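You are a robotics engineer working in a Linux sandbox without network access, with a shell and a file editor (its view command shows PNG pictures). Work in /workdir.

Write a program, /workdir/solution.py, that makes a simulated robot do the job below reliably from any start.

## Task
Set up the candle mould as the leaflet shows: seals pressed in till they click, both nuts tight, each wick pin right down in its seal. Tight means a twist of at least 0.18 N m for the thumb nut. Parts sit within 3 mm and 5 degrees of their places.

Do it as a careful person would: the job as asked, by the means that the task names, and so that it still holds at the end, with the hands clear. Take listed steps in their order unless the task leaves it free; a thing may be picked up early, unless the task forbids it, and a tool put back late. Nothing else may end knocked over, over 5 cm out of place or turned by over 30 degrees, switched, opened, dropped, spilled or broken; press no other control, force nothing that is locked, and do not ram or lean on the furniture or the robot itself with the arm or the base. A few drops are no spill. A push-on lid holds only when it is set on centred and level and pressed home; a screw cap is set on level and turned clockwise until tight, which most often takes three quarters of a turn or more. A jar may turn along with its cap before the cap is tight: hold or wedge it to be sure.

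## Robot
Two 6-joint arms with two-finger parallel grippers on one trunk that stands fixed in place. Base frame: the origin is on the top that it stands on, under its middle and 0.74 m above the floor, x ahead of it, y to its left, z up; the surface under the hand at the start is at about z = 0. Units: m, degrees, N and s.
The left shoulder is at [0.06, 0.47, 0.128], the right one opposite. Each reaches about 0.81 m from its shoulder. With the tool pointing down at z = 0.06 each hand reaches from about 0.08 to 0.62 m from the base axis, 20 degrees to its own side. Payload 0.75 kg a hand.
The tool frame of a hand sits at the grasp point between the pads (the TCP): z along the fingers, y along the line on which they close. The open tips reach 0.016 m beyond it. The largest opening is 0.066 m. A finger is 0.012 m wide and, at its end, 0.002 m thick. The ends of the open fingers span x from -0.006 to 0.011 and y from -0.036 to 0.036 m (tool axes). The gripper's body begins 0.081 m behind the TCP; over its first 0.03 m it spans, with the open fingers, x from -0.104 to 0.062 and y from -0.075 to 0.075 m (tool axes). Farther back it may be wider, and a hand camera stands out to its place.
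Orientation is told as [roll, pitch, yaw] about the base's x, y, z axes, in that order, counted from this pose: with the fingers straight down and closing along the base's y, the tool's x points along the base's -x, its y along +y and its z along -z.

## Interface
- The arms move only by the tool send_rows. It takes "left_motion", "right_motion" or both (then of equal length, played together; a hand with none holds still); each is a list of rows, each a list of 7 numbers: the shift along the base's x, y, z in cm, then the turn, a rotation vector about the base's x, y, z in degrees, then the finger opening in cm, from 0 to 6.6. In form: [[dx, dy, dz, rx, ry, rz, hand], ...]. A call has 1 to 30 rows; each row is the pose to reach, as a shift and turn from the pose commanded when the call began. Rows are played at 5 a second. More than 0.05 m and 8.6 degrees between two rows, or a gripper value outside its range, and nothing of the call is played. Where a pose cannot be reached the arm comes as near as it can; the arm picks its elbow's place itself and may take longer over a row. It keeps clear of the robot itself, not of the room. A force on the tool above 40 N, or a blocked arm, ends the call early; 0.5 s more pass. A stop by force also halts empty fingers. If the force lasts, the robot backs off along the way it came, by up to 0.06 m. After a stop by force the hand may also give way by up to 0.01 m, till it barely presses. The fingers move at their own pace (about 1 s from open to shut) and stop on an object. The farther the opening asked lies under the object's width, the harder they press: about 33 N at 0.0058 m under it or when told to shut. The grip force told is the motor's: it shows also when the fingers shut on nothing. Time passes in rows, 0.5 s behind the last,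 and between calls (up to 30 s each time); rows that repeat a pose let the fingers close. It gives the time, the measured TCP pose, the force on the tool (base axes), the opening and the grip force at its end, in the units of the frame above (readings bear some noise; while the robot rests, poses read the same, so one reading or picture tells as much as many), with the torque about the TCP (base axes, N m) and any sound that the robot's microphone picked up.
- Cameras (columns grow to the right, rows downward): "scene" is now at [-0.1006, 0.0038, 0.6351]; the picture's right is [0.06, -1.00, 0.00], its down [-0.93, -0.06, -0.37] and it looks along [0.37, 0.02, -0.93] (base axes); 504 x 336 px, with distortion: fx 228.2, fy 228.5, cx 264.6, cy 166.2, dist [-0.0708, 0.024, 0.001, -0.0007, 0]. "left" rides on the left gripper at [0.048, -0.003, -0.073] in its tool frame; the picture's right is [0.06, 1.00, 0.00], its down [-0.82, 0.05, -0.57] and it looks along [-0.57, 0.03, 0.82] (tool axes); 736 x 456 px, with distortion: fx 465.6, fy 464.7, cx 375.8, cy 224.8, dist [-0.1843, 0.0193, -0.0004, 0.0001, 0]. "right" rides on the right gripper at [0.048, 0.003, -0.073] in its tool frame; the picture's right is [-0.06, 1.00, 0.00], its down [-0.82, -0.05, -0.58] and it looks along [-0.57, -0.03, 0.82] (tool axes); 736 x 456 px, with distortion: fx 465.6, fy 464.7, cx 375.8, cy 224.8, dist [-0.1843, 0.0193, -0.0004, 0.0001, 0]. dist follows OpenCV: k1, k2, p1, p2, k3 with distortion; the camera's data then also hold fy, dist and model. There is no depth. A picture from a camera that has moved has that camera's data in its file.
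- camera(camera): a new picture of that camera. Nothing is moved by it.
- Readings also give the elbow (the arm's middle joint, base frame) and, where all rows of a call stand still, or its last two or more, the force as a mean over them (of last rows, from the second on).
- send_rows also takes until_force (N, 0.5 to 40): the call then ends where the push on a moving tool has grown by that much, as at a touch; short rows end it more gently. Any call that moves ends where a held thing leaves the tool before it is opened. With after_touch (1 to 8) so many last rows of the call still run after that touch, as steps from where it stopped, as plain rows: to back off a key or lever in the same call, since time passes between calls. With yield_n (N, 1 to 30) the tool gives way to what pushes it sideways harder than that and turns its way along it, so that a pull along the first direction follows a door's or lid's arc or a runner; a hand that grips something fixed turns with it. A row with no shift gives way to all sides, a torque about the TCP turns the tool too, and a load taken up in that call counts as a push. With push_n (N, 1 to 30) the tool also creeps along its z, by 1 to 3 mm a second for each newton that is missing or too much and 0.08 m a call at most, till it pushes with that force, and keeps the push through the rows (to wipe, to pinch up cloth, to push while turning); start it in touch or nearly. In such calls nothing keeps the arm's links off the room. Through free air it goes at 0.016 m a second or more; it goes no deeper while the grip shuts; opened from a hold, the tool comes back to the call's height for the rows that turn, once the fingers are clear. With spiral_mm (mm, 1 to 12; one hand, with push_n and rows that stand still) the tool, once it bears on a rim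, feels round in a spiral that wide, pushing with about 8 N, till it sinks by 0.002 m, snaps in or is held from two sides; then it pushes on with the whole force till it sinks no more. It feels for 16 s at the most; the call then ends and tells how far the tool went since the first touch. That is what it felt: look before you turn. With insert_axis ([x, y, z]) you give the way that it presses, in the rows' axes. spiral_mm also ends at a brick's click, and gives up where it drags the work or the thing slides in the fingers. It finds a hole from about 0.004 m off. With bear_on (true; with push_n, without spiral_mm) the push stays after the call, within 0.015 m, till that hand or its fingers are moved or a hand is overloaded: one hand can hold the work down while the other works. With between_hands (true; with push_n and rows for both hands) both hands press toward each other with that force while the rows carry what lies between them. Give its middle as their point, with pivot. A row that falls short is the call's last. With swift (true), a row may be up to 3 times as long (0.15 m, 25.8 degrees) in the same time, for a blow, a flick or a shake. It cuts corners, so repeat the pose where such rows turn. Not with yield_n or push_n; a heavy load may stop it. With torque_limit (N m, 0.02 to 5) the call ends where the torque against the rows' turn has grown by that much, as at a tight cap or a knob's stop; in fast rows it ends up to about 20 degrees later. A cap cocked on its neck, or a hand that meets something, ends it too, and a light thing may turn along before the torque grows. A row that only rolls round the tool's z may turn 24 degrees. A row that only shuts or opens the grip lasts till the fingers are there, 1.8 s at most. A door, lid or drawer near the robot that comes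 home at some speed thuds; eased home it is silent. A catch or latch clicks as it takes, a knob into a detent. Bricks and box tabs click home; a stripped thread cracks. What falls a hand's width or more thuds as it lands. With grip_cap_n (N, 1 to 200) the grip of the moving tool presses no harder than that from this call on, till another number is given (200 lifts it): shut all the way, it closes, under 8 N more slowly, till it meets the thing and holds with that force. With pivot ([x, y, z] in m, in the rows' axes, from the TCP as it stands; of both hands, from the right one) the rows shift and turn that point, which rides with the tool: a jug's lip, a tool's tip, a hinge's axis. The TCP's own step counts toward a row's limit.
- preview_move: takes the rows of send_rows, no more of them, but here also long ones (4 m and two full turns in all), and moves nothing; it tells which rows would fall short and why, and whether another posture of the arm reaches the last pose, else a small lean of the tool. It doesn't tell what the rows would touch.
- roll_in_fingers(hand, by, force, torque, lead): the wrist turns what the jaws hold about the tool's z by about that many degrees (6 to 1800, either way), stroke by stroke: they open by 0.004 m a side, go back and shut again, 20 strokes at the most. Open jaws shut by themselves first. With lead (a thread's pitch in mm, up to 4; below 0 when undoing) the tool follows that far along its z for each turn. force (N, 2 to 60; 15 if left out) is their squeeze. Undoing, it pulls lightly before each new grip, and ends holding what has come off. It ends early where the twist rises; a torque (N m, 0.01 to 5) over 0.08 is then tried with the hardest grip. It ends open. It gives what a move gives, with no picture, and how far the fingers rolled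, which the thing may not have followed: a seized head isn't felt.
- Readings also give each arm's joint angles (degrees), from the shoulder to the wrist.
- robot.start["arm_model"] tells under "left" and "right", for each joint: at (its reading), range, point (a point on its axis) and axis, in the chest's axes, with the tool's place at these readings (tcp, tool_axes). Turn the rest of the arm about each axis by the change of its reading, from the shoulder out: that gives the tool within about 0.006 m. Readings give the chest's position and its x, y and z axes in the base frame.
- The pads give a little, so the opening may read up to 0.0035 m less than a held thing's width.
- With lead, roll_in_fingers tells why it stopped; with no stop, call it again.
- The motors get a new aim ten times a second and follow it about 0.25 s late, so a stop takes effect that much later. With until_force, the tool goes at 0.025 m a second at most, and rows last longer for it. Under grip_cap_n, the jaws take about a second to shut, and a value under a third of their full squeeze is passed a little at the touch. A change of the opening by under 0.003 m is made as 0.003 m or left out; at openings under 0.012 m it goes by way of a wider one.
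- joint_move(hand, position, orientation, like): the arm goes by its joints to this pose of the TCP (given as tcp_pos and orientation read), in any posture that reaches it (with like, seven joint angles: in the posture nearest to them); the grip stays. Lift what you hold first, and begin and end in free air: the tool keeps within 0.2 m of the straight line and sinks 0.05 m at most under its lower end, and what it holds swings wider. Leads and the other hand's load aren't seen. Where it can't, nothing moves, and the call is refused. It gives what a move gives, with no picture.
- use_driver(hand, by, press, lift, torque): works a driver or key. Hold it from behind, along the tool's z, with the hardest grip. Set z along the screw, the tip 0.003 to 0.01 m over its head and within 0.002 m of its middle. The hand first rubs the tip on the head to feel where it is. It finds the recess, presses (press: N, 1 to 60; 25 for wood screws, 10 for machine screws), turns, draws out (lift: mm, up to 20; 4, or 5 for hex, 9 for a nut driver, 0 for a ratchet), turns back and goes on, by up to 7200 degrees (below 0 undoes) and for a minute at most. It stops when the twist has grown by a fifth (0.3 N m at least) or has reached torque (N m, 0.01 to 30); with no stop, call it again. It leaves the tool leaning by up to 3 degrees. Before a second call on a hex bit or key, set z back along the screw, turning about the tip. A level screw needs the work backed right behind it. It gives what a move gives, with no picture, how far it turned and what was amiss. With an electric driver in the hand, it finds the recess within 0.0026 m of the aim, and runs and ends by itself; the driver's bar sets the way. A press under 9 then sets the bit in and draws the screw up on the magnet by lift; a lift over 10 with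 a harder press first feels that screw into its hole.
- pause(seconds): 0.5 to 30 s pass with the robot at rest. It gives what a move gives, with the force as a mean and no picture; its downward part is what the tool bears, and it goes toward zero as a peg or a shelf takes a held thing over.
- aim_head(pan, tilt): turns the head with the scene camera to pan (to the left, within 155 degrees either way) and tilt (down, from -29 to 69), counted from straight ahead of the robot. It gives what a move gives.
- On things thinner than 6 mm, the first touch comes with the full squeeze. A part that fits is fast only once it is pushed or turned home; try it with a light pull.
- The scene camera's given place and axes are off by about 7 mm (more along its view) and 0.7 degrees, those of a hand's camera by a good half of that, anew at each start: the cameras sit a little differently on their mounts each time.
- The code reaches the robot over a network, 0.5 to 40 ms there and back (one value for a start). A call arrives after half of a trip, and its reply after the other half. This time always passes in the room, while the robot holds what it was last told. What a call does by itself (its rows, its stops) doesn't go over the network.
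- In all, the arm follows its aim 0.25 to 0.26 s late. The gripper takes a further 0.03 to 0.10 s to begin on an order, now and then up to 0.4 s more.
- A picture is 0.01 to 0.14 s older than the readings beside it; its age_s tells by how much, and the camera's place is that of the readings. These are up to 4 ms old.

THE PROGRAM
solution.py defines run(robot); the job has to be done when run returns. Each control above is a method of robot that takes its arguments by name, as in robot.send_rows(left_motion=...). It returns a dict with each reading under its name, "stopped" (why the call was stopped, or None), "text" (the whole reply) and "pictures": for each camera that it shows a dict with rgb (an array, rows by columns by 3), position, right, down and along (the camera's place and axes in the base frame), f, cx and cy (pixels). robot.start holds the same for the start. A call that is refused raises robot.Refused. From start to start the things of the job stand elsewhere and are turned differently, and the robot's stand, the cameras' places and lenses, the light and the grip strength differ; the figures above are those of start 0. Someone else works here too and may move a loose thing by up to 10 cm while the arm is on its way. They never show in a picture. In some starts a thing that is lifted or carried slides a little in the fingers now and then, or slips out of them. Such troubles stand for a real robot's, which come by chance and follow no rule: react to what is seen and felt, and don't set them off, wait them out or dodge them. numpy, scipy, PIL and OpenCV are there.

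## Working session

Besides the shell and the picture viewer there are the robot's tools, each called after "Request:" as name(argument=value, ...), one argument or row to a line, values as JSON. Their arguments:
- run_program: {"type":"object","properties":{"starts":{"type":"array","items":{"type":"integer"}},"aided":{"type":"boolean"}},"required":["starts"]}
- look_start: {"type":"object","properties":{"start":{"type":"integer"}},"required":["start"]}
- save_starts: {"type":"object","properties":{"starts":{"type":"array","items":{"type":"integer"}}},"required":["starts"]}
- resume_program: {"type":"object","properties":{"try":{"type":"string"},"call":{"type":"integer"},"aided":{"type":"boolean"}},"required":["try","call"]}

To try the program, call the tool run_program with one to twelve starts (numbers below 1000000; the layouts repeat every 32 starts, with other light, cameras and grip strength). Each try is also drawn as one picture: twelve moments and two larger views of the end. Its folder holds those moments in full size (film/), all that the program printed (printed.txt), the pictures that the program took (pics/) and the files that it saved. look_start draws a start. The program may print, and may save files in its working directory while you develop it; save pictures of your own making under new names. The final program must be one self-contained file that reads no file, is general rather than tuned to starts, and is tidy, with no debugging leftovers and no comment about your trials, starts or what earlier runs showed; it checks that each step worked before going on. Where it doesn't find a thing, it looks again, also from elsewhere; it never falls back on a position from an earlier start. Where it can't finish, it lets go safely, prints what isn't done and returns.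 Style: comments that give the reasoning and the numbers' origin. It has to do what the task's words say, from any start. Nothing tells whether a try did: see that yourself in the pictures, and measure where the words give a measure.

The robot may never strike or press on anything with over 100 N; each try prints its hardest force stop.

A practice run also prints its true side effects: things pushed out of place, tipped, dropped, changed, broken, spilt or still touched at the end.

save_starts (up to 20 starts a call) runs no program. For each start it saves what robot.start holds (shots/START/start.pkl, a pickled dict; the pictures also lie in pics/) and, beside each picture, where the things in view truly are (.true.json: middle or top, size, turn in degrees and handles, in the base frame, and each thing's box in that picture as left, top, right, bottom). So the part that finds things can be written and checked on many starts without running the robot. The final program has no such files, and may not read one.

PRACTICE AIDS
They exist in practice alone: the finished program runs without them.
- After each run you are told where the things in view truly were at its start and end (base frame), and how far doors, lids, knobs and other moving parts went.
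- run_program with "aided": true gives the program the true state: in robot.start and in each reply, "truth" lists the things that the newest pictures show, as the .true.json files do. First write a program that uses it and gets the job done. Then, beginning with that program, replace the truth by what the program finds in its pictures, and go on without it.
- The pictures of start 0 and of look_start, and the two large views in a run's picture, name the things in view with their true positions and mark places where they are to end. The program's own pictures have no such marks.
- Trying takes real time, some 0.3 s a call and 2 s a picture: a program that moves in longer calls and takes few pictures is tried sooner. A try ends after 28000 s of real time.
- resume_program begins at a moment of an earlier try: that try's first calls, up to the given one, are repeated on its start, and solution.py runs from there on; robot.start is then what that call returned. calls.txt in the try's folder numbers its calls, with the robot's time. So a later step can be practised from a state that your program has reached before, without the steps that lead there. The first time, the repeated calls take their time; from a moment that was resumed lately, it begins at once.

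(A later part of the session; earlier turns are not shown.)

```bash
cd /workdir; cat src/m3_arm.py; cat src/m4_plan.py
```

```text
# ---------------------------------------------------------------------------
# Moving an arm
# ---------------------------------------------------------------------------

# Joint stiffness in N m per radian, from the torque read against the lag while pressing.
STIFFNESS = np.array([80, 240, 240, 60, 80, 25])
ROLL = np.eye(6)[5]
# The controller passes over changes of aim under about 2 mm and half a degree, so a fine step
# is made in rows of (share of the step, roll in degrees): the roll makes it take note of each.
FINE_STEP = ((0.25, 1.5), (0.5, -1.5), (0.75, 1.5), (1, -1.5), (1, 0), (1, 0))


def dead_band(shoulder, q):
    """How far a joint's aim has to lie from the joint before it moves down (row 0) or up
    (row 1). The band's middle and width grow with the weight on the joint; the factors
    (degrees, degrees per N m) were fitted to slow steps all over the workspace."""
    points, axes, tool = skeleton(shoulder, q)
    masses = [(1, 0.79, (points[1] + 2 * points[2]) / 3),
              (2, 0.73, points[2] + 0.62 * (points[4] - points[2])),
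              (4, 0.72, apply(tool, (-0.007, 0, -0.104)))]
    load = sum((np.arange(6) <= last) * (axes * np.cross(centre - points, (0, 0, -9.81 * mass))).sum(1)
               for last, mass, centre in masses)
    middle = -load * (0, 0.145, 0.135, 0.65, 0.25, 0)
    half = (0.14, 0.19, 0.08, 0.1, 0.16, 0.1) + np.abs(load) * (0, 0.087, 0.09, 0, 0, 0)
    return np.array([middle - half, middle + half]) * DEG


class Arm:
    """All poses and joint angles here are true ones: readings plus the offsets found by
    calibration. Only `aim`, the pose last commanded, is in the controller's terms."""

    def __init__(self, link, hand):
        self.link, self.hand = link, hand
        self.nominal = self.shoulder = pose(p=SHOULDER[hand])
        self.offset = np.zeros(6)
        self.opening = OPEN
        self.aim = None
        self.mount = self.mount_by_fingers = self.mount_information = None
        # The part in the fingers, the grip it was taken with, and the tool's pose in its frame.
        self.load = self.grip = self.grasp = None

    def body(self):
        if self.load:
            return Body(self.grip.width, self.load, self.grasp)
        return Body(max(self.opening, self.read("opening")))

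    def read(self, name):
        return self.link.latest[f"{self.hand}_{name}"]

    def q_read(self):
        R = Rotation.from_euler("xyz", self.read("orientation"), degrees=True).as_matrix()
        return joints_for(self.nominal, pose(R @ FINGERS_DOWN, self.read("tcp_pos")))

    def q(self):
        return self.q_read() + self.offset

    def tool(self, q=None):
        return forward(self.shoulder, self.q() if q is None else q)

    def reach(self, M):
        """Joint angles for a tool pose, or None if they are out of range."""
        q = joints_for(self.shoulder, M)
        return q if q is not None and leeway(self.hand, q - self.offset).min() > 0 else None

    def band(self, q):
        return dead_band(self.shoulder, q)

    def take_charge(self, q=None):
        """Rows count from the commanded pose, which no reading tells. A joint move sets it."""
        q = self.q() if q is None else q
        aim = q - self.offset + self.band(q).mean(0)
        M = forward(self.nominal, aim)
        angles = Rotation.from_matrix(M[:3, :3] @ FINGERS_DOWN).as_euler("xyz", degrees=True)
        self.link.call("joint_move", hand=self.hand, position=M[:3, 3].tolist(),
                       orientation=angles.tolist())
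        self.aim = aim

    def rows(self, start, aims):
        shifts = [gap(forward(self.nominal, start), forward(self.nominal, a)) for a in aims]
        return {f"{self.hand}_motion": [[*(s[:3] * 100).tolist(), *(s[3:] / DEG).tolist(), self.opening * 100]
                                        for s in shifts]}

    def allows(self, q):
        """Asks the controller whether it would let the arm come down to q."""
        start, goal = self.q_read(), q - self.offset
        above = np.r_[goal[0], np.array([-10, 90, 0, 100]) * DEG, goal[5]]
        aims = [*np.linspace(start, above, 6)[1:], *np.linspace(above, goal, 5)[1:]]
        reply = self.link.call("preview_move", **self.rows(start if self.aim is None else self.aim, aims))
        short_rows = reply.get(f"{self.hand} hand would fall short", "").split("(")[0]
        return str(len(aims)) not in short_rows

    def play(self, aims, **options):
        """Sends joint aims as rows. Returns False if the robot did not get through them."""
        if self.aim is None:
            # The last call was cut short, which leaves the command about where the arm is.
            start = self.q_read()
        else:
            start = self.aim
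        # send_rows refuses steps over 5 cm or 8.6 degrees (24 for a pure roll); those are split.
        steps = []
        for a, b in zip([start] + aims, aims):
            d = gap(forward(self.nominal, a), forward(self.nominal, b))
            widest = 23 * DEG if np.allclose(a[:5], b[:5]) else 8 * DEG
            n = int(max(norm(d[:3]) / 0.047, norm(d[3:]) / widest)) + 1
            steps += [a + (b - a) * k / n for k in range(1, n + 1)]
        # Twenty rows turn less than half a circle, so their rotation vectors do not wrap.
        for k in range(0, len(steps), 20):
            reply = self.link.call("send_rows", **self.rows(start, steps[k:k + 20]), **options)
            if reply["stopped"] or any("out of reach" in key for key in reply):
                self.aim = None
                return False
            start = steps[k:k + 20][-1]
        if self.aim is not None:
            self.aim = start
        return True

    def lag(self):
        return self.band(self.q()).mean(0) if self.aim is None else self.aim - self.q_read()

    def aims_for(self, path, push=None):
        """Each joint's aim leads it along the path by the edge of its dead band. push holds a
        joint torque for each row, which is made by aiming beyond."""
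        here = self.q()
        lag = np.clip(self.lag(), *self.band(here))
        heading, aims = np.zeros(6), []
        for k, q in enumerate(path):
            moving = np.abs(q - here) > 0.03 * DEG
            heading = np.where(moving, np.sign(q - here), heading)
            here = np.where(moving, q, here)
            spring = 0 if push is None else push[k] / STIFFNESS
            side = np.where(np.abs(spring) > 0.05 * DEG, np.sign(spring), heading)
            low, high = self.band(q)
            aims.append(q - self.offset + spring + np.where(side > 0, high, np.where(side < 0, low, lag)))
        return aims

    def follow(self, path, push=None, hold=1):
        """Goes through the joint angles in path, one a row."""
        aims = self.aims_for(path, push)
        return self.play(aims + aims[-1:] * hold)

    def move(self, path):
        """follow in free air."""
        if not self.follow(path):
            raise Trouble(f"the {self.hand} arm was stopped")
        if self.aim is None:
            self.take_charge(path[-1])

    def spaced(self, corners, pace=1.0):
        """Rows along a polyline in joint space, easing in and out at each corner. At full pace
        a row is 4 cm or 7 degrees, just within the limits of send_rows."""
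        path = []
        for a, b in zip(corners, corners[1:]):
            s = np.linspace(0, 1, 25)
            poses = [self.tool(a + t * (b - a)) for t in s]
            steps = [gap(m, n) for m, n in zip(poses, poses[1:])]
            cost = np.cumsum([0] + [max(norm(d[:3]) / 0.04, norm(d[3:]) / (7 * DEG), 1e-9) for d in steps]) / pace
            n = int(np.ceil(cost[-1])) + 1
            rate = np.minimum(np.minimum(np.arange(n) + 1, n - np.arange(n)) / 2, 1)
            path += [a + t * (b - a) for t in np.interp(np.cumsum(rate) / rate.sum() * cost[-1], cost, s)]
        return path

    def line(self, goal, step, start=None):
        """Joint angles along the straight way to a tool pose, `step` metres apart."""
        start = self.tool() if start is None else start
        d = gap(start, goal)
        n = int(max(norm(d[:3]) / step, norm(d[3:]) / (5 * DEG))) + 1
        path = [joints_for(self.shoulder, nudged(start, d * k / n)) for k in range(1, n + 1)]
        if any(q is None for q in path):
            raise Trouble(f"out of the {self.hand} arm's reach")
        return path

    def glide(self, goal, step=10 * MM):
        self.move(self.line(goal, step))

    def settle(self, goal, spot, within=0.5 * MM, lever=0.04, tries=3):
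        """Brings a spot, given in the tool frame, to where it is at the goal pose. Height matters
        less, and a turn counts as at the end of the lever. Small steps are made without the
        shoulder, which has the most friction."""
        weight = np.array([1, 1, 0.3, lever, lever, lever])
        for k in range(tries + 1):
            q, now = self.q(), self.tool()
            at = apply(now, spot)
            miss = np.r_[apply(goal, spot) - at, gap(now, goal)[3:]] * weight
            if k == tries or max(norm(miss[:2]), abs(miss[2]), norm(miss[3:])) < within:
                self.link.note("settle", self.hand, k, miss / weight)  # DEV
                return
            J = jacobian(self.shoulder, q, at) * weight[:, None]
            for used in (np.arange(6) != 1, np.ones(6)):
                step = np.linalg.solve((J * used).T @ (J * used) + 1e-5 * np.eye(6), (J * used).T @ miss)
                if norm(miss - J @ step) < 0.7 * within:
                    break
            if self.aim is None:
                self.take_charge()
            # At rest in free air the aim lies within the dead band; a record of it that doesn't is off.
            self.aim = self.q_read() + np.clip(self.lag(), *self.band(q))
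            change = self.aims_for([q + step])[0] - self.aim
            if not self.play([self.aim + share * change + roll * DEG * ROLL for share, roll in FINE_STEP]):
                raise Trouble(f"the {self.hand} arm was stopped")

    def press(self, goal, force, step=2 * MM, hold=2):
        """Goes straight to goal and there builds up a force (a vector, N) by aiming beyond it
        as far as the soft joints yield under that force, so that it has no sideways part."""
        path = self.line(goal, step)
        torque = jacobian(self.shoulder, path[-1])[:3].T @ force
        ramp = int(norm(force) / 4) + 1
        push = [0 * torque] * len(path) + [torque * k / ramp for k in range(1, ramp + 1)]
        return self.follow(path + path[-1:] * ramp, push, hold)

    def roll(self, angle, **options):
        """Turns the last joint alone, clockwise as the hand looks if positive, in calls of less
        than half a circle. The other joints are aimed at the middles of their dead bands, or the
        roll would shake them on. Returns False if the turn was stopped."""
        if self.aim is None:
            self.take_charge()
        start, pieces = np.r_[(self.q_read() + self.band(self.q()).mean(0))[:5], self.aim[5]], int(abs(angle) / (161 * DEG)) + 1
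        first = [start + np.clip(angle, -6 * DEG, 6 * DEG) * ROLL] * bool(abs(angle) > 6 * DEG)
        for piece in range(pieces):
            if not self.play(first * (piece == 0) + [start + angle * (piece + 1) / pieces * ROLL] * 2, **options):
                self.take_charge()
                return False
        return True

    def set_fingers(self, opening, **options):
        self.opening = float(np.clip(opening, 0, OPEN))
        aim = self.q_read() if self.aim is None else self.aim
        self.play([aim] * 2, **options)


class Link:
    """The robot, with the newest readings kept at hand."""

    def __init__(self, robot):
        self.robot, self.latest, self.sounds = robot, robot.start, []
        self.note = getattr(robot, "note", lambda *a: None)  # DEV

    def call(self, name, **arguments):
        try:
            reply = getattr(self.robot, name)(**arguments)
        except self.robot.Refused as refusal:
            raise Trouble(f"{name} was refused: {refusal}") from refusal
        if "left_tcp_pos" in reply:
            self.latest = reply
        if reply.get("heard"):
            self.sounds.append(reply["heard"])
        return reply
# ---------------------------------------------------------------------------
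# Choosing a grip
# ---------------------------------------------------------------------------

# Where the pads bear on a thing, in the tool frame: on the fingers' middle line, 8 mm from the tips.
PINCH = np.array([2.5, 0, 8]) * MM


class Grip:
    """A way to hold a part: the tool's pose in the part's frame and the width between the pads."""

    def __init__(self, at, azimuth, lean, width, cost, spare=16 * MM):
        R = leaning(azimuth * DEG, lean * DEG)
        self.pose = pose(R, np.array(at) * MM - R @ PINCH)
        self.lean, self.width, self.cost = lean, width, cost
        self.wide = min(OPEN, width + spare)
        self.loose = min(OPEN, width + 7 * MM)


def pokes_of(part):
    """The shut fingertips, 8 mm beyond the pinch, on the middle of a part's top."""
    return [Grip(part.height / MM * UP - 8 * leaning(0, lean * DEG)[:, 2], 0, lean, 0, (lean / 20) ** 2)
            for lean in range(-20, 21, 10)]


def grips_of(part, relay=False):
    """Grips by which the part can go into the mould. relay adds those that only serve to shift it."""
    if part.kind == "seal":
        return [Grip((0, 0, 24.5), 0, lean, 2 * part.r - 4.6 * MM, (lean / 50) ** 2)
                for lean in range(-50, 61, 10)]
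    if part.kind == "tube":
        return [Grip((0, 0, 60), 0, lean, 2 * part.r, (lean / 50) ** 2) for lean in range(-50, 51, 10)]
    if part.kind == "nut":
        # To be turned, it has to be on the last joint's axis.
        return [Grip((0 if lean else -PINCH[0] / MM, 0, 11.5), 0, lean, 28 * MM, (lean / 50) ** 2)
                for lean in (range(-30, 31, 10) if relay else [0])]
    if part.kind == "pin":
        # A lying one is pinched above its axis, or the fingertips would meet the table.
        leans = [side * lean for lean in range(60, 121, 15) for side in (1, -1)] if relay else (-70, -65, -60, -55)
        return [Grip((-5 * np.sign(lean) * lying(part.pose), 0, 122), 0, lean, 14 * MM,
                     0 if relay else ((lean + 62) / 15) ** 2) for lean in leans]
    width, z = (58 * MM, 13) if part.kind == "pan" else (18 * MM, 11.5)
    grips = [Grip((x, 0, z), azimuth, lean, width, (lean / 30) ** 2 + (x / 25) ** 2)
             for x in (range(-45, 46, 15) if relay else (-15, 0, 15))
             for azimuth in (0, 180) for lean in range(-40 if relay else -20, 41 if relay else 21, 10)]
    if relay and part.kind == "pan":
        # Across one of the two end compartments, which lets the tool lean the other way.
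        grips += [Grip((x, 0, 20), azimuth, lean, 26.5 * MM, 4 + (lean / 30) ** 2, 12 * MM)
                  for x in (-97.7, 97.7) for azimuth in (90, -90) for lean in range(-30, 31, 10)]
    return grips


def turning_grips(part):
    """Grips round the widest place of a fallen seal, tube or nut. Taken with the fingers leaning
    one way and set down with them leaning the other, it makes a quarter turn: from lying to upright
    (leans about 45 degrees) or from upside down to lying (135). At 90 it is only shifted. The pinch
    stays 12.5 mm from an end that is on the table, so that the fingertips clear it."""
    best, grips = {"seal": 8, "tube": 45, "nut": 10.5}[part.kind], []
    for lean in (*range(35, 61, 5), 75, 90, 105, *range(125, 146, 5)):
        z = max(best, 12.5) if lean <= 60 else min(best, part.height / MM - 12.5) if lean > 120 else best
        grips += [Grip((0, 0, z), 0, side * lean, 2 * part.solids[0].r, 0) for side in (1, -1)]
    return grips


def likenesses(part, at):
    """The poses in which the part looks as it does at `at`, with its y, the way the fingers close, level."""
    poses = [at @ pose(about_z(spin * DEG)) for spin in range(0, 360, 360 if not part.round else 180 if lying(at) else 6)]
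    if part.kind == "tube" and lying(at):
        poses += [M @ pose(about_y(np.pi), part.height * UP) for M in poses]
    return poses


class Station:
    """The arm at a part's place with a given grip: where it takes the part up or sets it down."""

    def __init__(self, arm, grip, part_pose, rise, cost):
        self.arm, self.grip, self.part_pose, self.rise, self.cost = arm, grip, part_pose, rise, cost
        self.tool = part_pose @ grip.pose
        self.key = (arm, *self.tool.round(3).flat)


def best_station(arm, grip, part, at, room, opening, rise):
    """The best way, if there is one, to bring this grip to a part at the pose `at`, coming
    straight down from `rise` above."""
    comfort = np.array([3, 5, 15, 50, 20, 12]) * DEG
    reachable = []
    for spun in likenesses(part, at):
        low = arm.reach(spun @ grip.pose)
        high = None if low is None else arm.reach(raised(spun @ grip.pose, rise))
        if high is not None and np.abs(high - low).max() < 1:
            strain = np.maximum(1 - np.minimum(leeway(arm.hand, low), leeway(arm.hand, high)) / comfort, 0)
            reachable.append((2 * strain @ strain + 0.05 * low[5] ** 2, spun, low, high))
    best, body = None, Body(opening)
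    for effort, spun, low, high in sorted(reachable, key=lambda way: way[0]):
        if best and best.cost < effort + 0.1:
            break
        tight = room.clearance(arm, low, body)
        # Being close from above is harmless, so the sideways gap is taken a little higher.
        side = room.clearance(arm, low + (high - low) * min(1, 12 * MM / rise), body) if tight > 1.5 * MM else 0
        cost = effort + max(2 - side / (10 * MM), 0) ** 2 * 2 + max(1 - tight / (3 * MM), 0)
        if side > 4 * MM and not (best and best.cost < cost):
            best = Station(arm, grip, spun, rise, cost)
    return best
```

```bash
cd /workdir; cat src/m2_shapes.py
```

```text
# ---------------------------------------------------------------------------
# The kit. Sizes were measured in close-up pictures. A part's frame has its origin
# in the middle of its underside, z up, and x from the small mould to the large one.
# ---------------------------------------------------------------------------

SIZES = ("small", "medium", "large")
SOCKET_X = np.array([-56.1, -7.1, 50]) * MM
TUBE_R = np.array([16, 20, 24]) * MM
POST_X, POST_R, POST_TOP = 98 * MM, 4 * MM, 152 * MM
BASE_TOP = 20 * MM
FLANGE = 15 * MM
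# Height of each part's underside in the finished mould.
SEAT_Z = {"seal": 15 * MM, "tube": 31 * MM, "pan": 101 * MM, "bridge": 123 * MM,
          "nut": 139 * MM, "pin": 26 * MM}


class Cylinder:
    def __init__(self, r, z0, z1, x=0.0):
        self.r, self.z0, self.z1, self.x = r, z0, z1, x

    def ring(self, r, z, n):
        a = np.arange(n) * 2 * np.pi / n
        return np.c_[self.x + r * np.cos(a), r * np.sin(a), np.full(n, z)]

    def corners(self):
        return np.vstack([self.ring(self.r, z, 12) for z in (self.z0, self.z1)])

    def loop(self):
        """Points round the side, seen from above, and their outward normals."""
        P = self.ring(self.r, 0, int(self.r / (0.5 * MM)) + 8)
        return P, (P - (self.x, 0, 0)) / self.r

    def balls(self, step):
        """Rows of x, y, z, radius that cover the surface; a rod is a string of beads."""
        if self.r < 5 * MM:
            z = np.arange(self.z1 - self.r / 2, self.z0, -4 * MM)
            return np.c_[np.full(len(z), self.x), 0 * z, z, np.full(len(z), self.r)]
        rings = [(self.r, z) for z in np.arange(self.z1, self.z0, -step)]
        rings += [(r, self.z1) for r in np.arange(self.r - step, 0, -step)]
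        P = np.vstack([self.ring(r, z, int(2 * np.pi * r / step) + 3) for r, z in rings])
        return np.c_[P, np.zeros(len(P))]

    def contains(self, P, grow):
        return ((np.hypot(P[:, 0] - self.x, P[:, 1]) < self.r + grow)
                & (P[:, 2] > self.z0 - grow) & (P[:, 2] < self.z1 + grow))

    def hides(self, P, eye, grow):
        """Which sight lines from the points P to the eye pass through the solid. It is grown all
        round but at the top, so that what stands on it isn't hidden."""
        d, o = eye - P + 1e-12, P[:, :2] - (self.x, 0)
        a, b = (d[:, :2] ** 2).sum(1), (o * d[:, :2]).sum(1)
        disc = b * b - a * ((o * o).sum(1) - (self.r + grow) ** 2)
        root = np.sqrt(np.maximum(disc, 0))
        ta, tb = (self.z0 - grow - P[:, 2]) / d[:, 2], (self.z1 - grow / 5 - P[:, 2]) / d[:, 2]
        enter = np.maximum(np.maximum((-b - root) / a, np.minimum(ta, tb)), 0)
        leave = np.minimum(np.minimum((-b + root) / a, np.maximum(ta, tb)), 1)
        return (disc > 0) & (leave > enter)


class Box:
    def __init__(self, x, y, z, corner=1.5):
        """Ranges in millimetres, and how far the upright edges are rounded."""
        self.lo, self.hi = np.array([x, y, z], float).T * MM
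        self.z0, self.z1, self.corner = self.lo[2], self.hi[2], corner * MM

    def loop(self):
        P, out = [], []
        for along, across in ((0, 1), (1, 0)):
            a, b = self.lo[along] + self.corner, self.hi[along] - self.corner
            t = np.linspace(a, b, min(int((b - a) / (3 * MM)) + 3, 36))
            for level, sign in ((self.lo[across], -1), (self.hi[across], 1)):
                P.append(np.outer(t, np.eye(3)[along]) + level * np.eye(3)[across])
                out.append(np.tile(sign * np.eye(3)[across], (len(t), 1)))
        return np.vstack(P), np.vstack(out)

    def corners(self):
        return np.array(list(itertools.product(*zip(self.lo, self.hi))))

    def balls(self, step):
        axes = [np.linspace(a, b, int((b - a) / step) + 2) for a, b in zip(self.lo, self.hi)]
        P = np.array(list(itertools.product(*axes)))
        P = P[((P[:, :2] == self.lo[:2]).any(1) | (P == self.hi).any(1))]
        return np.c_[P, np.zeros(len(P))]

    def contains(self, P, grow):
        return ((P > self.lo - grow) & (P < self.hi + grow)).all(1)

    def hides(self, P, eye, grow):
        d = eye - P + 1e-12
        ta, tb = (self.lo - grow - P) / d, (self.hi + (grow, grow, -grow / 5) - P) / d
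        return np.minimum(np.maximum(ta, tb).min(1), 1) > np.maximum(np.minimum(ta, tb).max(1), 0)


def solids_of(kind, r):
    if kind == "seal":
        return [Cylinder(r + 1 * MM, 0, FLANGE), Cylinder(r - 2.3 * MM, FLANGE, 27 * MM)]
    if kind == "tube":
        return [Cylinder(r, 0, 75 * MM)]
    if kind == "base":
        return [Box((-115, 115), (-40, 40), (0, BASE_TOP / MM), 8)] + [
            Cylinder(POST_R, BASE_TOP, POST_TOP, s * POST_X) for s in (-1, 1)]
    return {"pan": [Box((-111, 111), (-29, 29), (0, 22))],
            "bridge": [Box((-110.8, 110.8), (-9, 9), (0, 16))],
            "nut": [Cylinder(14 * MM, 0, 16 * MM)],
            "pin": [Cylinder(1.5 * MM, 0, 113 * MM), Cylinder(7 * MM, 113 * MM, 133 * MM)],
            "block": [Box((-68, 68), (-15, 15), (0, 38))],
            # The leaflet with its prop; its frame leans with it, in the middle of its lower edge.
            "leaflet": [Box((-212, 212), (0, 165), (0, 308))]}[kind]


def hidden(P, eye, parts, grow=1.5 * MM):
    """Which of the points P the parts hide from the eye."""
    gone = np.zeros(len(P), bool)
    for part in parts:
        back = inverse(part.pose)
        for solid in part.solids:
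            gone[~gone] = solid.hides(apply(back, P[~gone]), apply(back, eye), grow)
    return gone


def planes_of(points):
    return np.unique(np.round(ConvexHull(points).equations, 6), axis=0)


class Part:
    def __init__(self, kind, size=None, at=None):
        self.kind, self.size, self.pose = kind, size, at
        self.r = TUBE_R[size] if kind in ("seal", "tube") else None
        self.name = f"{SIZES[size]} {kind}" if self.r else kind
        self.round = kind in ("seal", "tube", "nut", "pin")
        self.solids = solids_of(kind, self.r)
        self.balls = np.vstack([s.balls((18 if kind == "leaflet" else 7) * MM) for s in self.solids])
        self.corners = np.vstack([s.corners() for s in self.solids])
        self.height = self.corners[:, 2].max()
        # The point by which it is found: a pin's head, or else the middle.
        self.mark = UP * (123 * MM if kind == "pin" else self.height / 2)
        self.placed = self.held = False
        # How much of its width a seal keeps in the grip, and how far a nut has been screwed on.
        self.squash, self.turned = 1.0, 0.0

    def middle(self):
        return apply(self.pose, (0, 0, self.height / 2))

    def resting(self, tilt):
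        """Its pose on the table when tipped by `tilt` degrees, with its mark over the origin."""
        R = about_y(tilt * DEG)
        return pose(R, (-R[0] @ self.mark, 0, -(self.corners @ R[2]).min()))


# ---------------------------------------------------------------------------
# Clearance
# ---------------------------------------------------------------------------

# The gripper as convex pieces in the tool frame, drawn round it in pictures that the other
# hand took. A finger is given for the +y side, with y counted from its pad.
def finger_piece(*levels):
    return MM * np.array([(x, y, z) for xs, ys, z in levels for x in xs for y in ys], float)


FINGER_TIP = finger_piece(((-4, 9), (0, 3), 16), ((-6, 10), (6,), 9), ((-15, 16), (0, 13), -8))
FINGER = finger_piece(((-15, 16), (0, 13), -8), ((-29, 29), (3,), -41), ((-20, 20), (26,), -37),
                      ((-29, 29), (4, 26), -68))
GRIPPER_BODY = [Box((-28, 22), (-75, 75), (-96, -68)).corners(),       # rail
                Box((-40, 22), (-25, 25), (-190, -96)).corners(),      # motors
                Box((22, 62), (-11, 11), (-92, -70)).corners(),        # hand camera
                Box((-104, -40), (-23, 23), (-137, -90)).corners()]    # bracket opposite
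OPEN = 66 * MM
AMPLE = 40 * MM
# On its way the arm strays from the planned path by up to a centimetre.
MARGIN = 18 * MM


class Body:
    """What rides on the wrist: the gripper at some opening and perhaps a held part."""
    cache = {}

    def __init__(self, opening, held=None, grasp=None):
        key = round(opening / MM)
        if key not in self.cache:
            pieces = [(piece + (0, key * MM / 2, 0)) * (1, side, 1)
                      for piece in (FINGER_TIP, FINGER) for side in (1, -1)] + GRIPPER_BODY
            self.cache[key] = pieces, [planes_of(p) for p in pieces]
        pieces, planes = self.cache[key]
        if held is not None:
            load = [apply(inverse(grasp), s.corners()) for s in held.solids]
            pieces, planes = pieces + load, planes + [planes_of(p) for p in load]
        self.corners, self.planes = np.vstack(pieces), np.vstack(planes).astype(np.float32)
        self.starts = np.cumsum([0] + [len(p) for p in planes[:-1]])
        self.lo, self.hi = self.corners.min(0) - AMPLE, self.corners.max(0) + AMPLE


class Room:
    """The table and everything on it, as a cloud of small balls."""

    def __init__(self, parts, extra=(), floor=0.0):
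        """Everything below `floor` counts as solid."""
        self.floor = floor
        clouds = [np.c_[apply(p.pose, p.balls[:, :3]), p.balls[:, 3]] for p in parts]
        # The robot's own camera pole and arm bases. The controller refuses poses near them,
        # so they are drawn generously.
        z = np.arange(0, 0.7, 0.015)
        clouds.append(np.c_[-0.02 - 0.1 * z, 0 * z, z, np.where(z < 0.03, 0.06, 0.045)])
        for shoulder in SHOULDER.values():
            foot = Cylinder(0.11, 0, 0.025).balls(0.015)
            clouds += [foot + (*shoulder[:2], 0, 0.005), [(*shoulder[:2], 0.06, 0.075)]]
        balls = np.vstack(clouds + list(extra))
        self.centres, self.radii = balls[:, :3].T.astype(np.float32), balls[:, 3].astype(np.float32)
        self.tall = balls[balls[:, 2] + balls[:, 3] > 0.07][::2]

    def clearance(self, arm, q, body):
        """Smallest gap between the arm and the room, counted up to AMPLE."""
        points, _, tool = skeleton(arm.shoulder, q)
        least = min(AMPLE, apply(tool, body.corners)[:, 2].min() - self.floor)
        back = inverse(tool).astype(np.float32)
        local = back[:3, :3] @ self.centres + back[:3, 3:]
        near = ((local + self.radii > body.lo[:, None]) & (local - self.radii < body.hi[:, None])).all(0)
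        if near.any():
            d = body.planes[:, :3] @ local[:, near] + body.planes[:, 3:]
            d = np.min([piece.max(0) for piece in np.split(d, body.starts[1:])], axis=0)
            least = min(least, (d - self.radii[near]).min())
        # The forearm, as a capsule of 4 cm from elbow to wrist.
        elbow, along = points[2], points[4] - points[2]
        rel = self.tall[:, :3] - elbow
        rel -= np.clip(rel @ along / (along @ along), 0, 1)[:, None] * along
        return float(min(least, (np.sqrt((rel * rel).sum(1)) - self.tall[:, 3]).min() - 0.04))

    def passable(self, arm, a, b, body, margin):
        """Whether the straight way in joint space keeps the margin. Each step is no longer
        than the gap just found allows."""
        sweep = np.abs(b - a) @ (0.7, 0.7, 0.55, 0.3, 0.3, 0.14) + 1e-9
        s = 0.0
        while s < 1:
            free = self.clearance(arm, a + s * (b - a), body)
            if free < margin:
                return False
            s += max(free - margin / 2, 3 * MM) / sweep
        return True

    def way_up(self, arm, q, body):
        """Joint angles a centimetre apart, from q straight up to where the arm is clear."""
        path, gaps, tool = [q], [self.clearance(arm, q, body)], arm.tool(q)
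        while gaps[-1] < MARGIN and len(path) < 16:
            q = arm.reach(raised(tool, 0.01 * len(path)))
            if q is None or np.abs(q - path[-1]).max() > 0.3:
                break
            path.append(q)
            gaps.append(self.clearance(arm, q, body))
        return path[:np.argmax(np.array(gaps) - 0.2 * MM * np.arange(len(gaps))) + 1]

    def has_space(self, shape, at):
        """Whether a shape, given by its corners, would be 3 cm from everything else, seen from above."""
        local = apply(inverse(at), self.centres.T)
        outside = np.maximum(shape.min(0) - local, local - shape.max(0))[:, :2]
        return (outside.max(1) - self.radii).min() > 0.03

    def route(self, arm, start, goal, body, margin):
        """Joint waypoints from start to goal: the shortest way over a small road map of poses
        above and behind both ends. Ends that are themselves tight are left and entered with
        a margin to match."""
        nodes = [start, goal]
        for q in (start, goal):
            M = arm.tool(q)
            inward = arm.shoulder[:3, 3] - M[:3, 3]
            inward = np.r_[inward[:2], 0] / norm(inward[:2])
            for up, back in itertools.product((0.03, 0.07, 0.13, 0.2), (0, 0.05, 0.12)):
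                for way in (inward, np.array([-1.0, 0, 0]))[:2 if back else 1]:
                    nodes.append(arm.reach(shifted(M, way * back + (0, 0, up))))
            # Leaning the whole arm back lifts the hand even where going straight up is out of range.
            nodes += [q - (0, back * DEG, 0, 0, 0, 0) for back in (5, 12, 22) if q[1] > (back - 55) * DEG]
            for roll in (q[5], (start[5] + goal[5]) / 2):
                nodes.append(np.r_[q[0], np.array([-20, 90, 0, 100]) * DEG, roll])
        nodes = [q for q in nodes if q is not None]
        free = [self.clearance(arm, q, body) for q in nodes]
        places = [arm.tool(q)[:3, 3] for q in nodes]
        queue, reached = [(0.0, 0.0, [0])], set()
        length = lambda i, j: norm(places[i] - places[j]) + 0.05 * np.abs(nodes[i] - nodes[j]).max()
        while queue:
            _, cost, path = heapq.heappop(queue)
            j = path[-1]
            if j in reached:
                continue
            if len(path) > 1:
                i = path[-2]
                need = min(margin, min(free[i], free[j]) - 2 * MM)
                if need < margin - 2 * MM and length(i, j) > 0.15:
                    continue
                if not self.passable(arm, nodes[i], nodes[j], body, need):
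                    continue
            if j == 1:
                return [nodes[k] for k in path]
            reached.add(j)
            for k in range(1, len(nodes)):
                if k not in reached and (k == 1 or free[k] > margin):
                    step = cost + length(j, k) + 0.02
                    heapq.heappush(queue, (step + length(k, 1), step, path + [k]))
        return None
```

```bash
cd /workdir; cat src/m8_bench.py
```

```text
# ---------------------------------------------------------------------------
# Knowing the table
# ---------------------------------------------------------------------------

# A true fit has a support of 0.6 to 0.9, a chance one about 0.3.
BORNE_OUT = 0.45
# The kinds in the order in which they are searched for: the plainest first.
KINDS = ("pan", "bridge", "seal", "pin", "tube", "nut")


def sizes(*values):
    """Three lengths in millimetres and three angles in degrees, as a twist."""
    return np.array(values) * ([MM] * 3 + [DEG] * 3)


def fit_parts(view, parts, others, frame, sigma, spread, reaches=(6, 4, 3, 2), favour=0.0):
    """Fits parts as one body, leaving their poses as they are. A coarse search may lock onto
    the wrong one of two parallel edges, so the parts are also tried where they are expected;
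    that fit is kept unless the other's support is higher by `favour`."""
    edges = edges_in(view, parts, others)[0]
    wide, *near = (Fit(view, edges, frame, sigma + 1e-6, spread * share, reaches) for share in (1, 0.15)[:1 + spread.any()])
    return near[0] if near and near[0].support + favour > wide.support else wide


class Bench:
    """The robot, and what it knows of the things on the table."""

    def __init__(self, robot):
        self.link = Link(robot)
        self.arms = [Arm(self.link, hand) for hand in SHOULDER]
        self.base, self.leaflet, self.block = Part("base"), Part("leaflet"), Part("block")
        self.kit = [Part(kind, size) for kind in ("seal", "tube") for size in range(3)]
        self.kit += [Part(kind) for kind in ("pan", "bridge", "nut", "nut", "pin", "pin", "pin")]
        self.head_mount, self.neighbours, self.area = np.eye(4), [], None

    def standing(self, *but):
        return [p for p in [self.base, self.leaflet, self.block] + self.kit
                if p.pose is not None and not p.held and p not in but]

    def mould(self, *but):
        return [p for p in self.standing(*but) if p is self.base or p.placed]

    def room(self, *but, beside=None):
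        """A part that has not been found may stand anywhere."""
        floor = max([p.height + 5 * MM for p in self.kit if p.pose is None], default=0)
        other = [arm_balls(arm) for arm in self.arms if beside and arm is not beside]
        return Room(self.standing(*but), self.neighbours + other, floor)

    # ----- getting about

    def drive(self, arm, goal):
        """Straight up out of a tight place, across, and straight down to the joint angles."""
        room, body = self.room(beside=arm), arm.body()
        out, down = room.way_up(arm, arm.q(), body), room.way_up(arm, goal, body)[::-1]
        # At half the pace the arm strays half as far.
        for pace in (1, 0.5):
            corners = room.route(arm, out[-1], down[0], body, MARGIN * pace)
            if corners:
                return arm.move(out[1:] + arm.spaced(corners, pace) + down[1:])
        raise Trouble(f"the {arm.hand} arm has no clear way")

    def park(self, arm):
        """Straight ahead of its shoulder the arm is clear of the other and of the head's view."""
        q = arm.reach(pose(FINGERS_DOWN, (0.3, SHOULDER[arm.hand][1], 0.32)))
        if np.abs(arm.q() - q).max() > 10 * DEG:
            self.drive(arm, q)

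    def make_way_for(self, arm):
        for other in self.arms:
            if other is not arm:
                self.park(other)

    def go(self, arm, goal):
        self.make_way_for(arm)
        self.drive(arm, goal)

    # ----- looking

    def picture(self, camera):
        return self.link.call("camera", camera=camera)["pictures"][camera]

    def look(self, arm):
        view = View(self.picture(arm.hand), arm.tool() @ arm.mount)
        view.block_balls(np.vstack([POLE] + [arm_balls(a)[:10 if a is arm else None] for a in self.arms]))
        hide_fingers(view, arm.tool(), arm.read("opening"))
        view.arm, view.q_read = arm, arm.q_read()
        NOTE("view", arm.hand, view.pose, arm.tool())  # DEV
        return view

    def overview(self):
        picture = self.picture("scene")
        axes = Rotation.from_matrix(np.array([picture[name] for name in ("right", "down", "along")]).T)
        view = View(picture, pose(axes.as_matrix(), picture["position"]) @ self.head_mount, 7 * MM)
        view.block_balls(np.vstack([POLE] + [arm_balls(arm) for arm in self.arms]))
        NOTE("view", "scene", view.pose, None)  # DEV
        return view

    def vantages(self, arm, target, distance, leans):
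        """(joint angles, lean, camera place) from which the arm's camera sees the target a little
        above the middle of its picture, clear of the fingers."""
        room, found = self.room(), []
        ease = np.array([4, 5, 15, 30, 10, 8]) * DEG
        for azimuth, lean in itertools.product(range(0, 360, 20), leans):
            R = leaning(azimuth * DEG, lean * DEG)
            tool = pose(R, target - apply(pose(R) @ arm.mount, distance * np.array([0, -0.15, 1])))
            q, eye = arm.reach(tool), apply(tool, arm.mount[:3, 3])
            if (q is not None and (leeway(arm.hand, q) > ease).all() and room.clearance(arm, q, Body(OPEN)) > 0.025
                    and not hidden(target[None], eye, [self.leaflet]).any()):
                found.append((q, lean, eye))
        return found

    def look_at(self, target, distance, leans, dislike=lambda lean, eye: 0):
        """Takes an empty hand to the vantage that is least disliked and least far to go."""
        options = [(dislike(lean, eye) + 0.3 * norm(q - arm.q()), arm, q)
                   for arm in self.arms if not arm.load for q, lean, eye in self.vantages(arm, target, distance, leans)]
        if not options:
            return None
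        _, arm, q = min(options, key=lambda option: option[0])
        arm.opening = OPEN
        self.go(arm, q)
        return self.look(arm)

    # ----- the first survey

    def find_from_head(self, part):
        """For the big things. The head is turned only if they don't show."""
        for arm in self.arms:
            self.park(arm)
        for pan, tilt in ((0, 58), (15, 50), (-15, 50), (0, 66)):
            self.link.call("aim_head", pan=pan, tilt=tilt)
            view, trial = self.overview(), Part(part.kind)
            view.slack = 12 * MM
            search([trial], [view], [], np.abs(TABLE[..., 1]) < 0.4, 0)
            if trial.pose is not None:
                return trial.pose
        raise Trouble(f"the {part.name} is not to be seen")

    def calibration_poses(self, arm):
        """Vantages on the base, each chosen to tell most about the errors that those before it
        leave open (the joints' offsets and the base's place)."""
        target = apply(self.base.pose, (0, 0, 0.03))
        options = [q for distance in (0.24, 0.3) for q, _, _ in self.vantages(arm, target, distance, range(-60, 21, 15))]
        noise = sizes(0.5, 0.5, 0.5, 0.15, 0.15, 0.15)[:, None]
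        rows = [np.c_[jacobian(arm.shoulder, q, target), np.eye(6)[:, [0, 1, 5]]] / noise for q in options]
        known = np.diag(np.array([2 * DEG] * 6 + [0.01, 0.01, 2 * DEG]) ** -2)
        while options:
            k = int(np.argmax([np.linalg.slogdet(known + J.T @ J)[1] for J in rows]))
            known = known + rows[k].T @ rows.pop(k)
            yield options.pop(k)

    def calibrate_on(self, views):
        """Fits the base in each view, first from afar (the hands may be 4 cm and 12 degrees off
        their readings), then closely. Returns the sightings that agree."""
        passes = ([(sizes(40, 40, 0, 0, 0, 12), (16, 12, 9)), (np.zeros(6), (12, 8, 6, 4))],
                  [(sizes(8, 8, 0, 0, 0, 2), (9, 6, 4, 3))], [(np.zeros(6), (4, 3, 2, 2))])
        for stages in passes:
            sightings = []
            for view in views:
                seen = copy.copy(self.base)
                for spread, reaches in stages:
                    fit = fit_parts(view, [seen], [], seen.pose, sizes(20, 20, 20, 3, 3, 3), spread, reaches)
                    seen.pose = fit.motion @ seen.pose
                if fit.count > 60:
                    sightings.append(Sighting(view.arm, view.q_read, inverse(view.pose) @ seen.pose, fit))
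            self.base.pose = calibrate(self.arms, sightings, self.base.pose)
            for view in views:
                view.pose = view.arm.tool(view.q_read + view.arm.offset) @ view.arm.mount
        NOTE("calibration", [(s.arm.hand, s.misfit, s.support) for s in sightings], [(a.offset, a.shoulder, a.mount) for a in self.arms], self.base.pose)  # DEV
        return [s for s in sightings if s.misfit < 2.5 and s.support > BORNE_OUT]

    def calibrate_arms(self):
        """Five good views an arm put the hands within about 0.5 mm and 0.15 degrees."""
        views, agreeing, poses = [], [], {arm: self.calibration_poses(arm) for arm in self.arms}
        for _ in range(4):
            lacking = {arm: 5 - sum(s.arm is arm for s in agreeing) for arm in self.arms}
            if max(lacking.values()) <= 0:
                return views
            for arm in self.arms:
                for q in itertools.islice(poses[arm], max(lacking[arm], 0)):
                    self.go(arm, q)
                    views.append(self.look(arm))
            agreeing = self.calibrate_on(views)
        if min(sum(s.arm is arm for s in agreeing) for arm in self.arms) < 4:
            raise Trouble("the views of the base do not agree")
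        return views

    def survey(self):
        start = self.link.latest
        for arm in self.arms:
            arm.take_charge()
        for arm in self.arms:
            self.park(arm)
            fit_mount(arm, [(start["pictures"][arm.hand], start[f"{arm.hand}_opening"]),
                            (self.picture(arm.hand), arm.read("opening"))])
        self.leaflet.pose = self.find_from_head(self.leaflet)
        self.base.pose = self.find_from_head(self.base)
        # The kit is laid out within half a metre of the base. Beyond that, on the right, stands
        # other work, which is kept clear of as a block 11 cm high.
        x, y = self.base.pose[:2, 3]
        self.area = (np.abs(TABLE[..., 0] - x) < 0.36) & (np.abs(TABLE[..., 1] - y) < 0.53)
        for foot in SHOULDER.values():
            self.area &= np.linalg.norm(TABLE[..., :2] - foot[:2], axis=2) > 0.11
        self.area &= np.linalg.norm(TABLE - (-0.02, 0, 0), axis=2) > 0.06
        self.neighbours = [Box((-200, 300), (-800, -515), (0, 110)).balls(0.02) + (x, y, 0, 0)]
        views = self.calibrate_arms()

        # The base, now well known, shows how the head's camera sits on its mount.
        for arm in self.arms:
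            self.park(arm)
        view = self.overview()
        fit = fit_parts(view, [self.base], [], view.pose, sizes(7, 7, 12, 0.7, 0.7, 0.7), sizes(25, 25, 0, 0, 0, 0))
        if fit.support > BORNE_OUT:
            self.head_mount = inverse(twist(fit.x))
            view.pose = view.pose @ self.head_mount
            self.leaflet.pose = appraise(self.leaflet, self.leaflet.pose, [view], [])[2]
        self.find(self.kit, views + [view], self.area)

        # The pins' block is the colour of the table; it lies under them.
        pins = np.array([p.pose[:2, 3] for p in self.kit if p.kind == "pin"])
        along = np.linalg.svd(pins - pins.mean(0))[2][0]
        self.block.pose = upright(*pins.mean(0), np.arctan2(along[1], along[0]))

    # ----- finding things

    def blind_spot(self, views, area, visited):
        """The middle of the largest part of the area that no view shows well."""
        behind = apply(inverse(self.leaflet.pose), TABLE)
        area = area & ((behind[..., 1] < -0.02) | (np.abs(behind[..., 0]) > 0.22))
        for foot in (*SHOULDER.values(), (-0.12, 0)):
            area = area & (np.linalg.norm(TABLE[..., :2] - foot[:2], axis=2) > 0.13)
        lack = cv2.blur(area * np.exp(-2 * plan_view(views, "red", 0.04, [self.leaflet])[1]), (61, 61)) * area
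        for spot in visited:
            lack *= np.linalg.norm(TABLE - spot * (1, 1, 0), axis=2) > 0.1
        return TABLE[np.unravel_index(lack.argmax(), lack.shape)] + 0.04 * UP

    def find(self, parts, views, area, fallen=False):
        """Searches the views, and looks at likely and ill-seen places till the parts are found."""
        visited = []
        while True:
            hints = []
            for kind in KINDS:
                wanted = [p for p in parts if p.kind == kind and p.pose is None]
                if wanted:
                    known = self.standing(*[self.block] * (kind == "pin"))
                    hints += search(wanted, views, known, area, 0.5, 1 + len(visited), fallen)
            missing = [p.name for p in parts if p.pose is None]
            NOTE("find", missing, hints, [(p.name, p.pose) for p in self.standing()])  # DEV
            if not missing:
                return
            if len(visited) == 14:
                raise Lost(f"not found: {', '.join(missing)}")
            hints = [h for h in hints if all(norm(h - spot) > 0.04 for spot in visited)]
            visited.append(hints[0] if hints else self.blind_spot(views, area, visited))
            # At a lean of -35 degrees the camera looks straight down.
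            view = self.look_at(visited[-1], 0.36, range(-55, 6, 10), lambda lean, eye: abs(lean + 30) / 15)
            views = views + [view] * (view is not None)

    def find_again(self, part):
        """Only new pictures count for a thing that has been moved or dropped."""
        last, part.pose = (self.base if part.pose is None else part).middle(), None
        for arm in self.arms:
            self.park(arm)
        views = [self.overview(), self.look_at(last * (1, 1, 0), 0.36, range(-55, 6, 10), lambda lean, eye: abs(lean + 30) / 15)]
        near = np.linalg.norm(TABLE[..., :2] - last[:2], axis=2) < 0.15
        self.find([part], [view for view in views if view], self.area | near, fallen=True)
        if part.kind in ("seal", "nut") and not lying(part.pose):
            self.tell_way_up(part)

    def tell_way_up(self, part):
        """From above, a seal or a nut looks much the same upside down; at a slant it doesn't."""
        target, others = part.middle(), self.standing(part)
        view = self.look_at(target, 0.22, range(-15, 26, 10),
                            lambda lean, eye: abs(lean - 5) / 12 + 5 * hidden(target[None], eye, others, 12 * MM)[0])
        ways = [appraise(part, upright(*target[:2]) @ part.resting(tilt), [view], others) for tilt in (0, 180) if view]
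        NOTE("way up", [way[:2] for way in ways])  # DEV
        support, _, at = max(ways, key=lambda way: way[0], default=(0, 0, None))
        if support > BORNE_OUT:
            part.pose = at

    def shift_mould(self, motion):
        for part in self.mould():
            part.pose = motion @ part.pose

    def view_mould(self, but=None, apart_from=None):
        """Looks at the mould from 0.26 m, broadside and at a slant if it can, and brings its place up
        to date; a part in doubt is left out of that if the rest shows well enough. Returns the
        view and how it shows the mould displaced, or None if it doesn't show it there."""
        def dislike(lean, eye):
            side = apply(inverse(self.base.pose), eye)
            again = 0 if apart_from is None else 3 * (norm(eye - apart_from.pose[:3, 3]) < 0.1)
            return ((lean - 5) / 18) ** 2 + 1.5 * abs(side[0]) / norm(side[:2]) + again

        height = max(p.pose[2, 3] + p.height * (p is not self.base) for p in self.mould())
        view = self.look_at(apply(self.base.pose, (0, 0, height / 2)), 0.26 + height / 3, range(-25, 26, 10), dislike)
        if view is None:
            raise Trouble("no hand can look at the mould")
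        for parts in (self.mould(but), self.mould()):
            # Under the pan, little shows of the base but the two edges of its front, which look alike.
            fit = fit_parts(view, parts, self.standing(), self.base.pose, sizes(5, 5, 1, 0.1, 0.1, 3), sizes(10, 10, 0, 0, 0, 4),
                            favour=0.15 * (but is not None and but.kind == "pan"))
            NOTE("mould", fit.x, fit.support, fit.count)  # DEV
            if fit.support > BORNE_OUT:
                break
        else:
            return view, None
        # A shift under a millimetre is more likely the arm's error than the mould's.
        share = 1 if norm(fit.x[:2]) + 0.1 * abs(fit.x[5]) > 1.2 * MM else 0.3
        moved = self.base.pose @ twist(share * fit.x * (1, 1, 0, 0, 0, 1)) @ inverse(self.base.pose)
        self.shift_mould(moved)
        return view, fit.motion @ inverse(moved)

    def find_mould(self):
        found = self.find_from_head(self.base)
        self.shift_mould(found @ inverse(self.base.pose))
        if self.view_mould()[1] is None:
            raise Trouble("the mould is not where the head's camera showed it")
```

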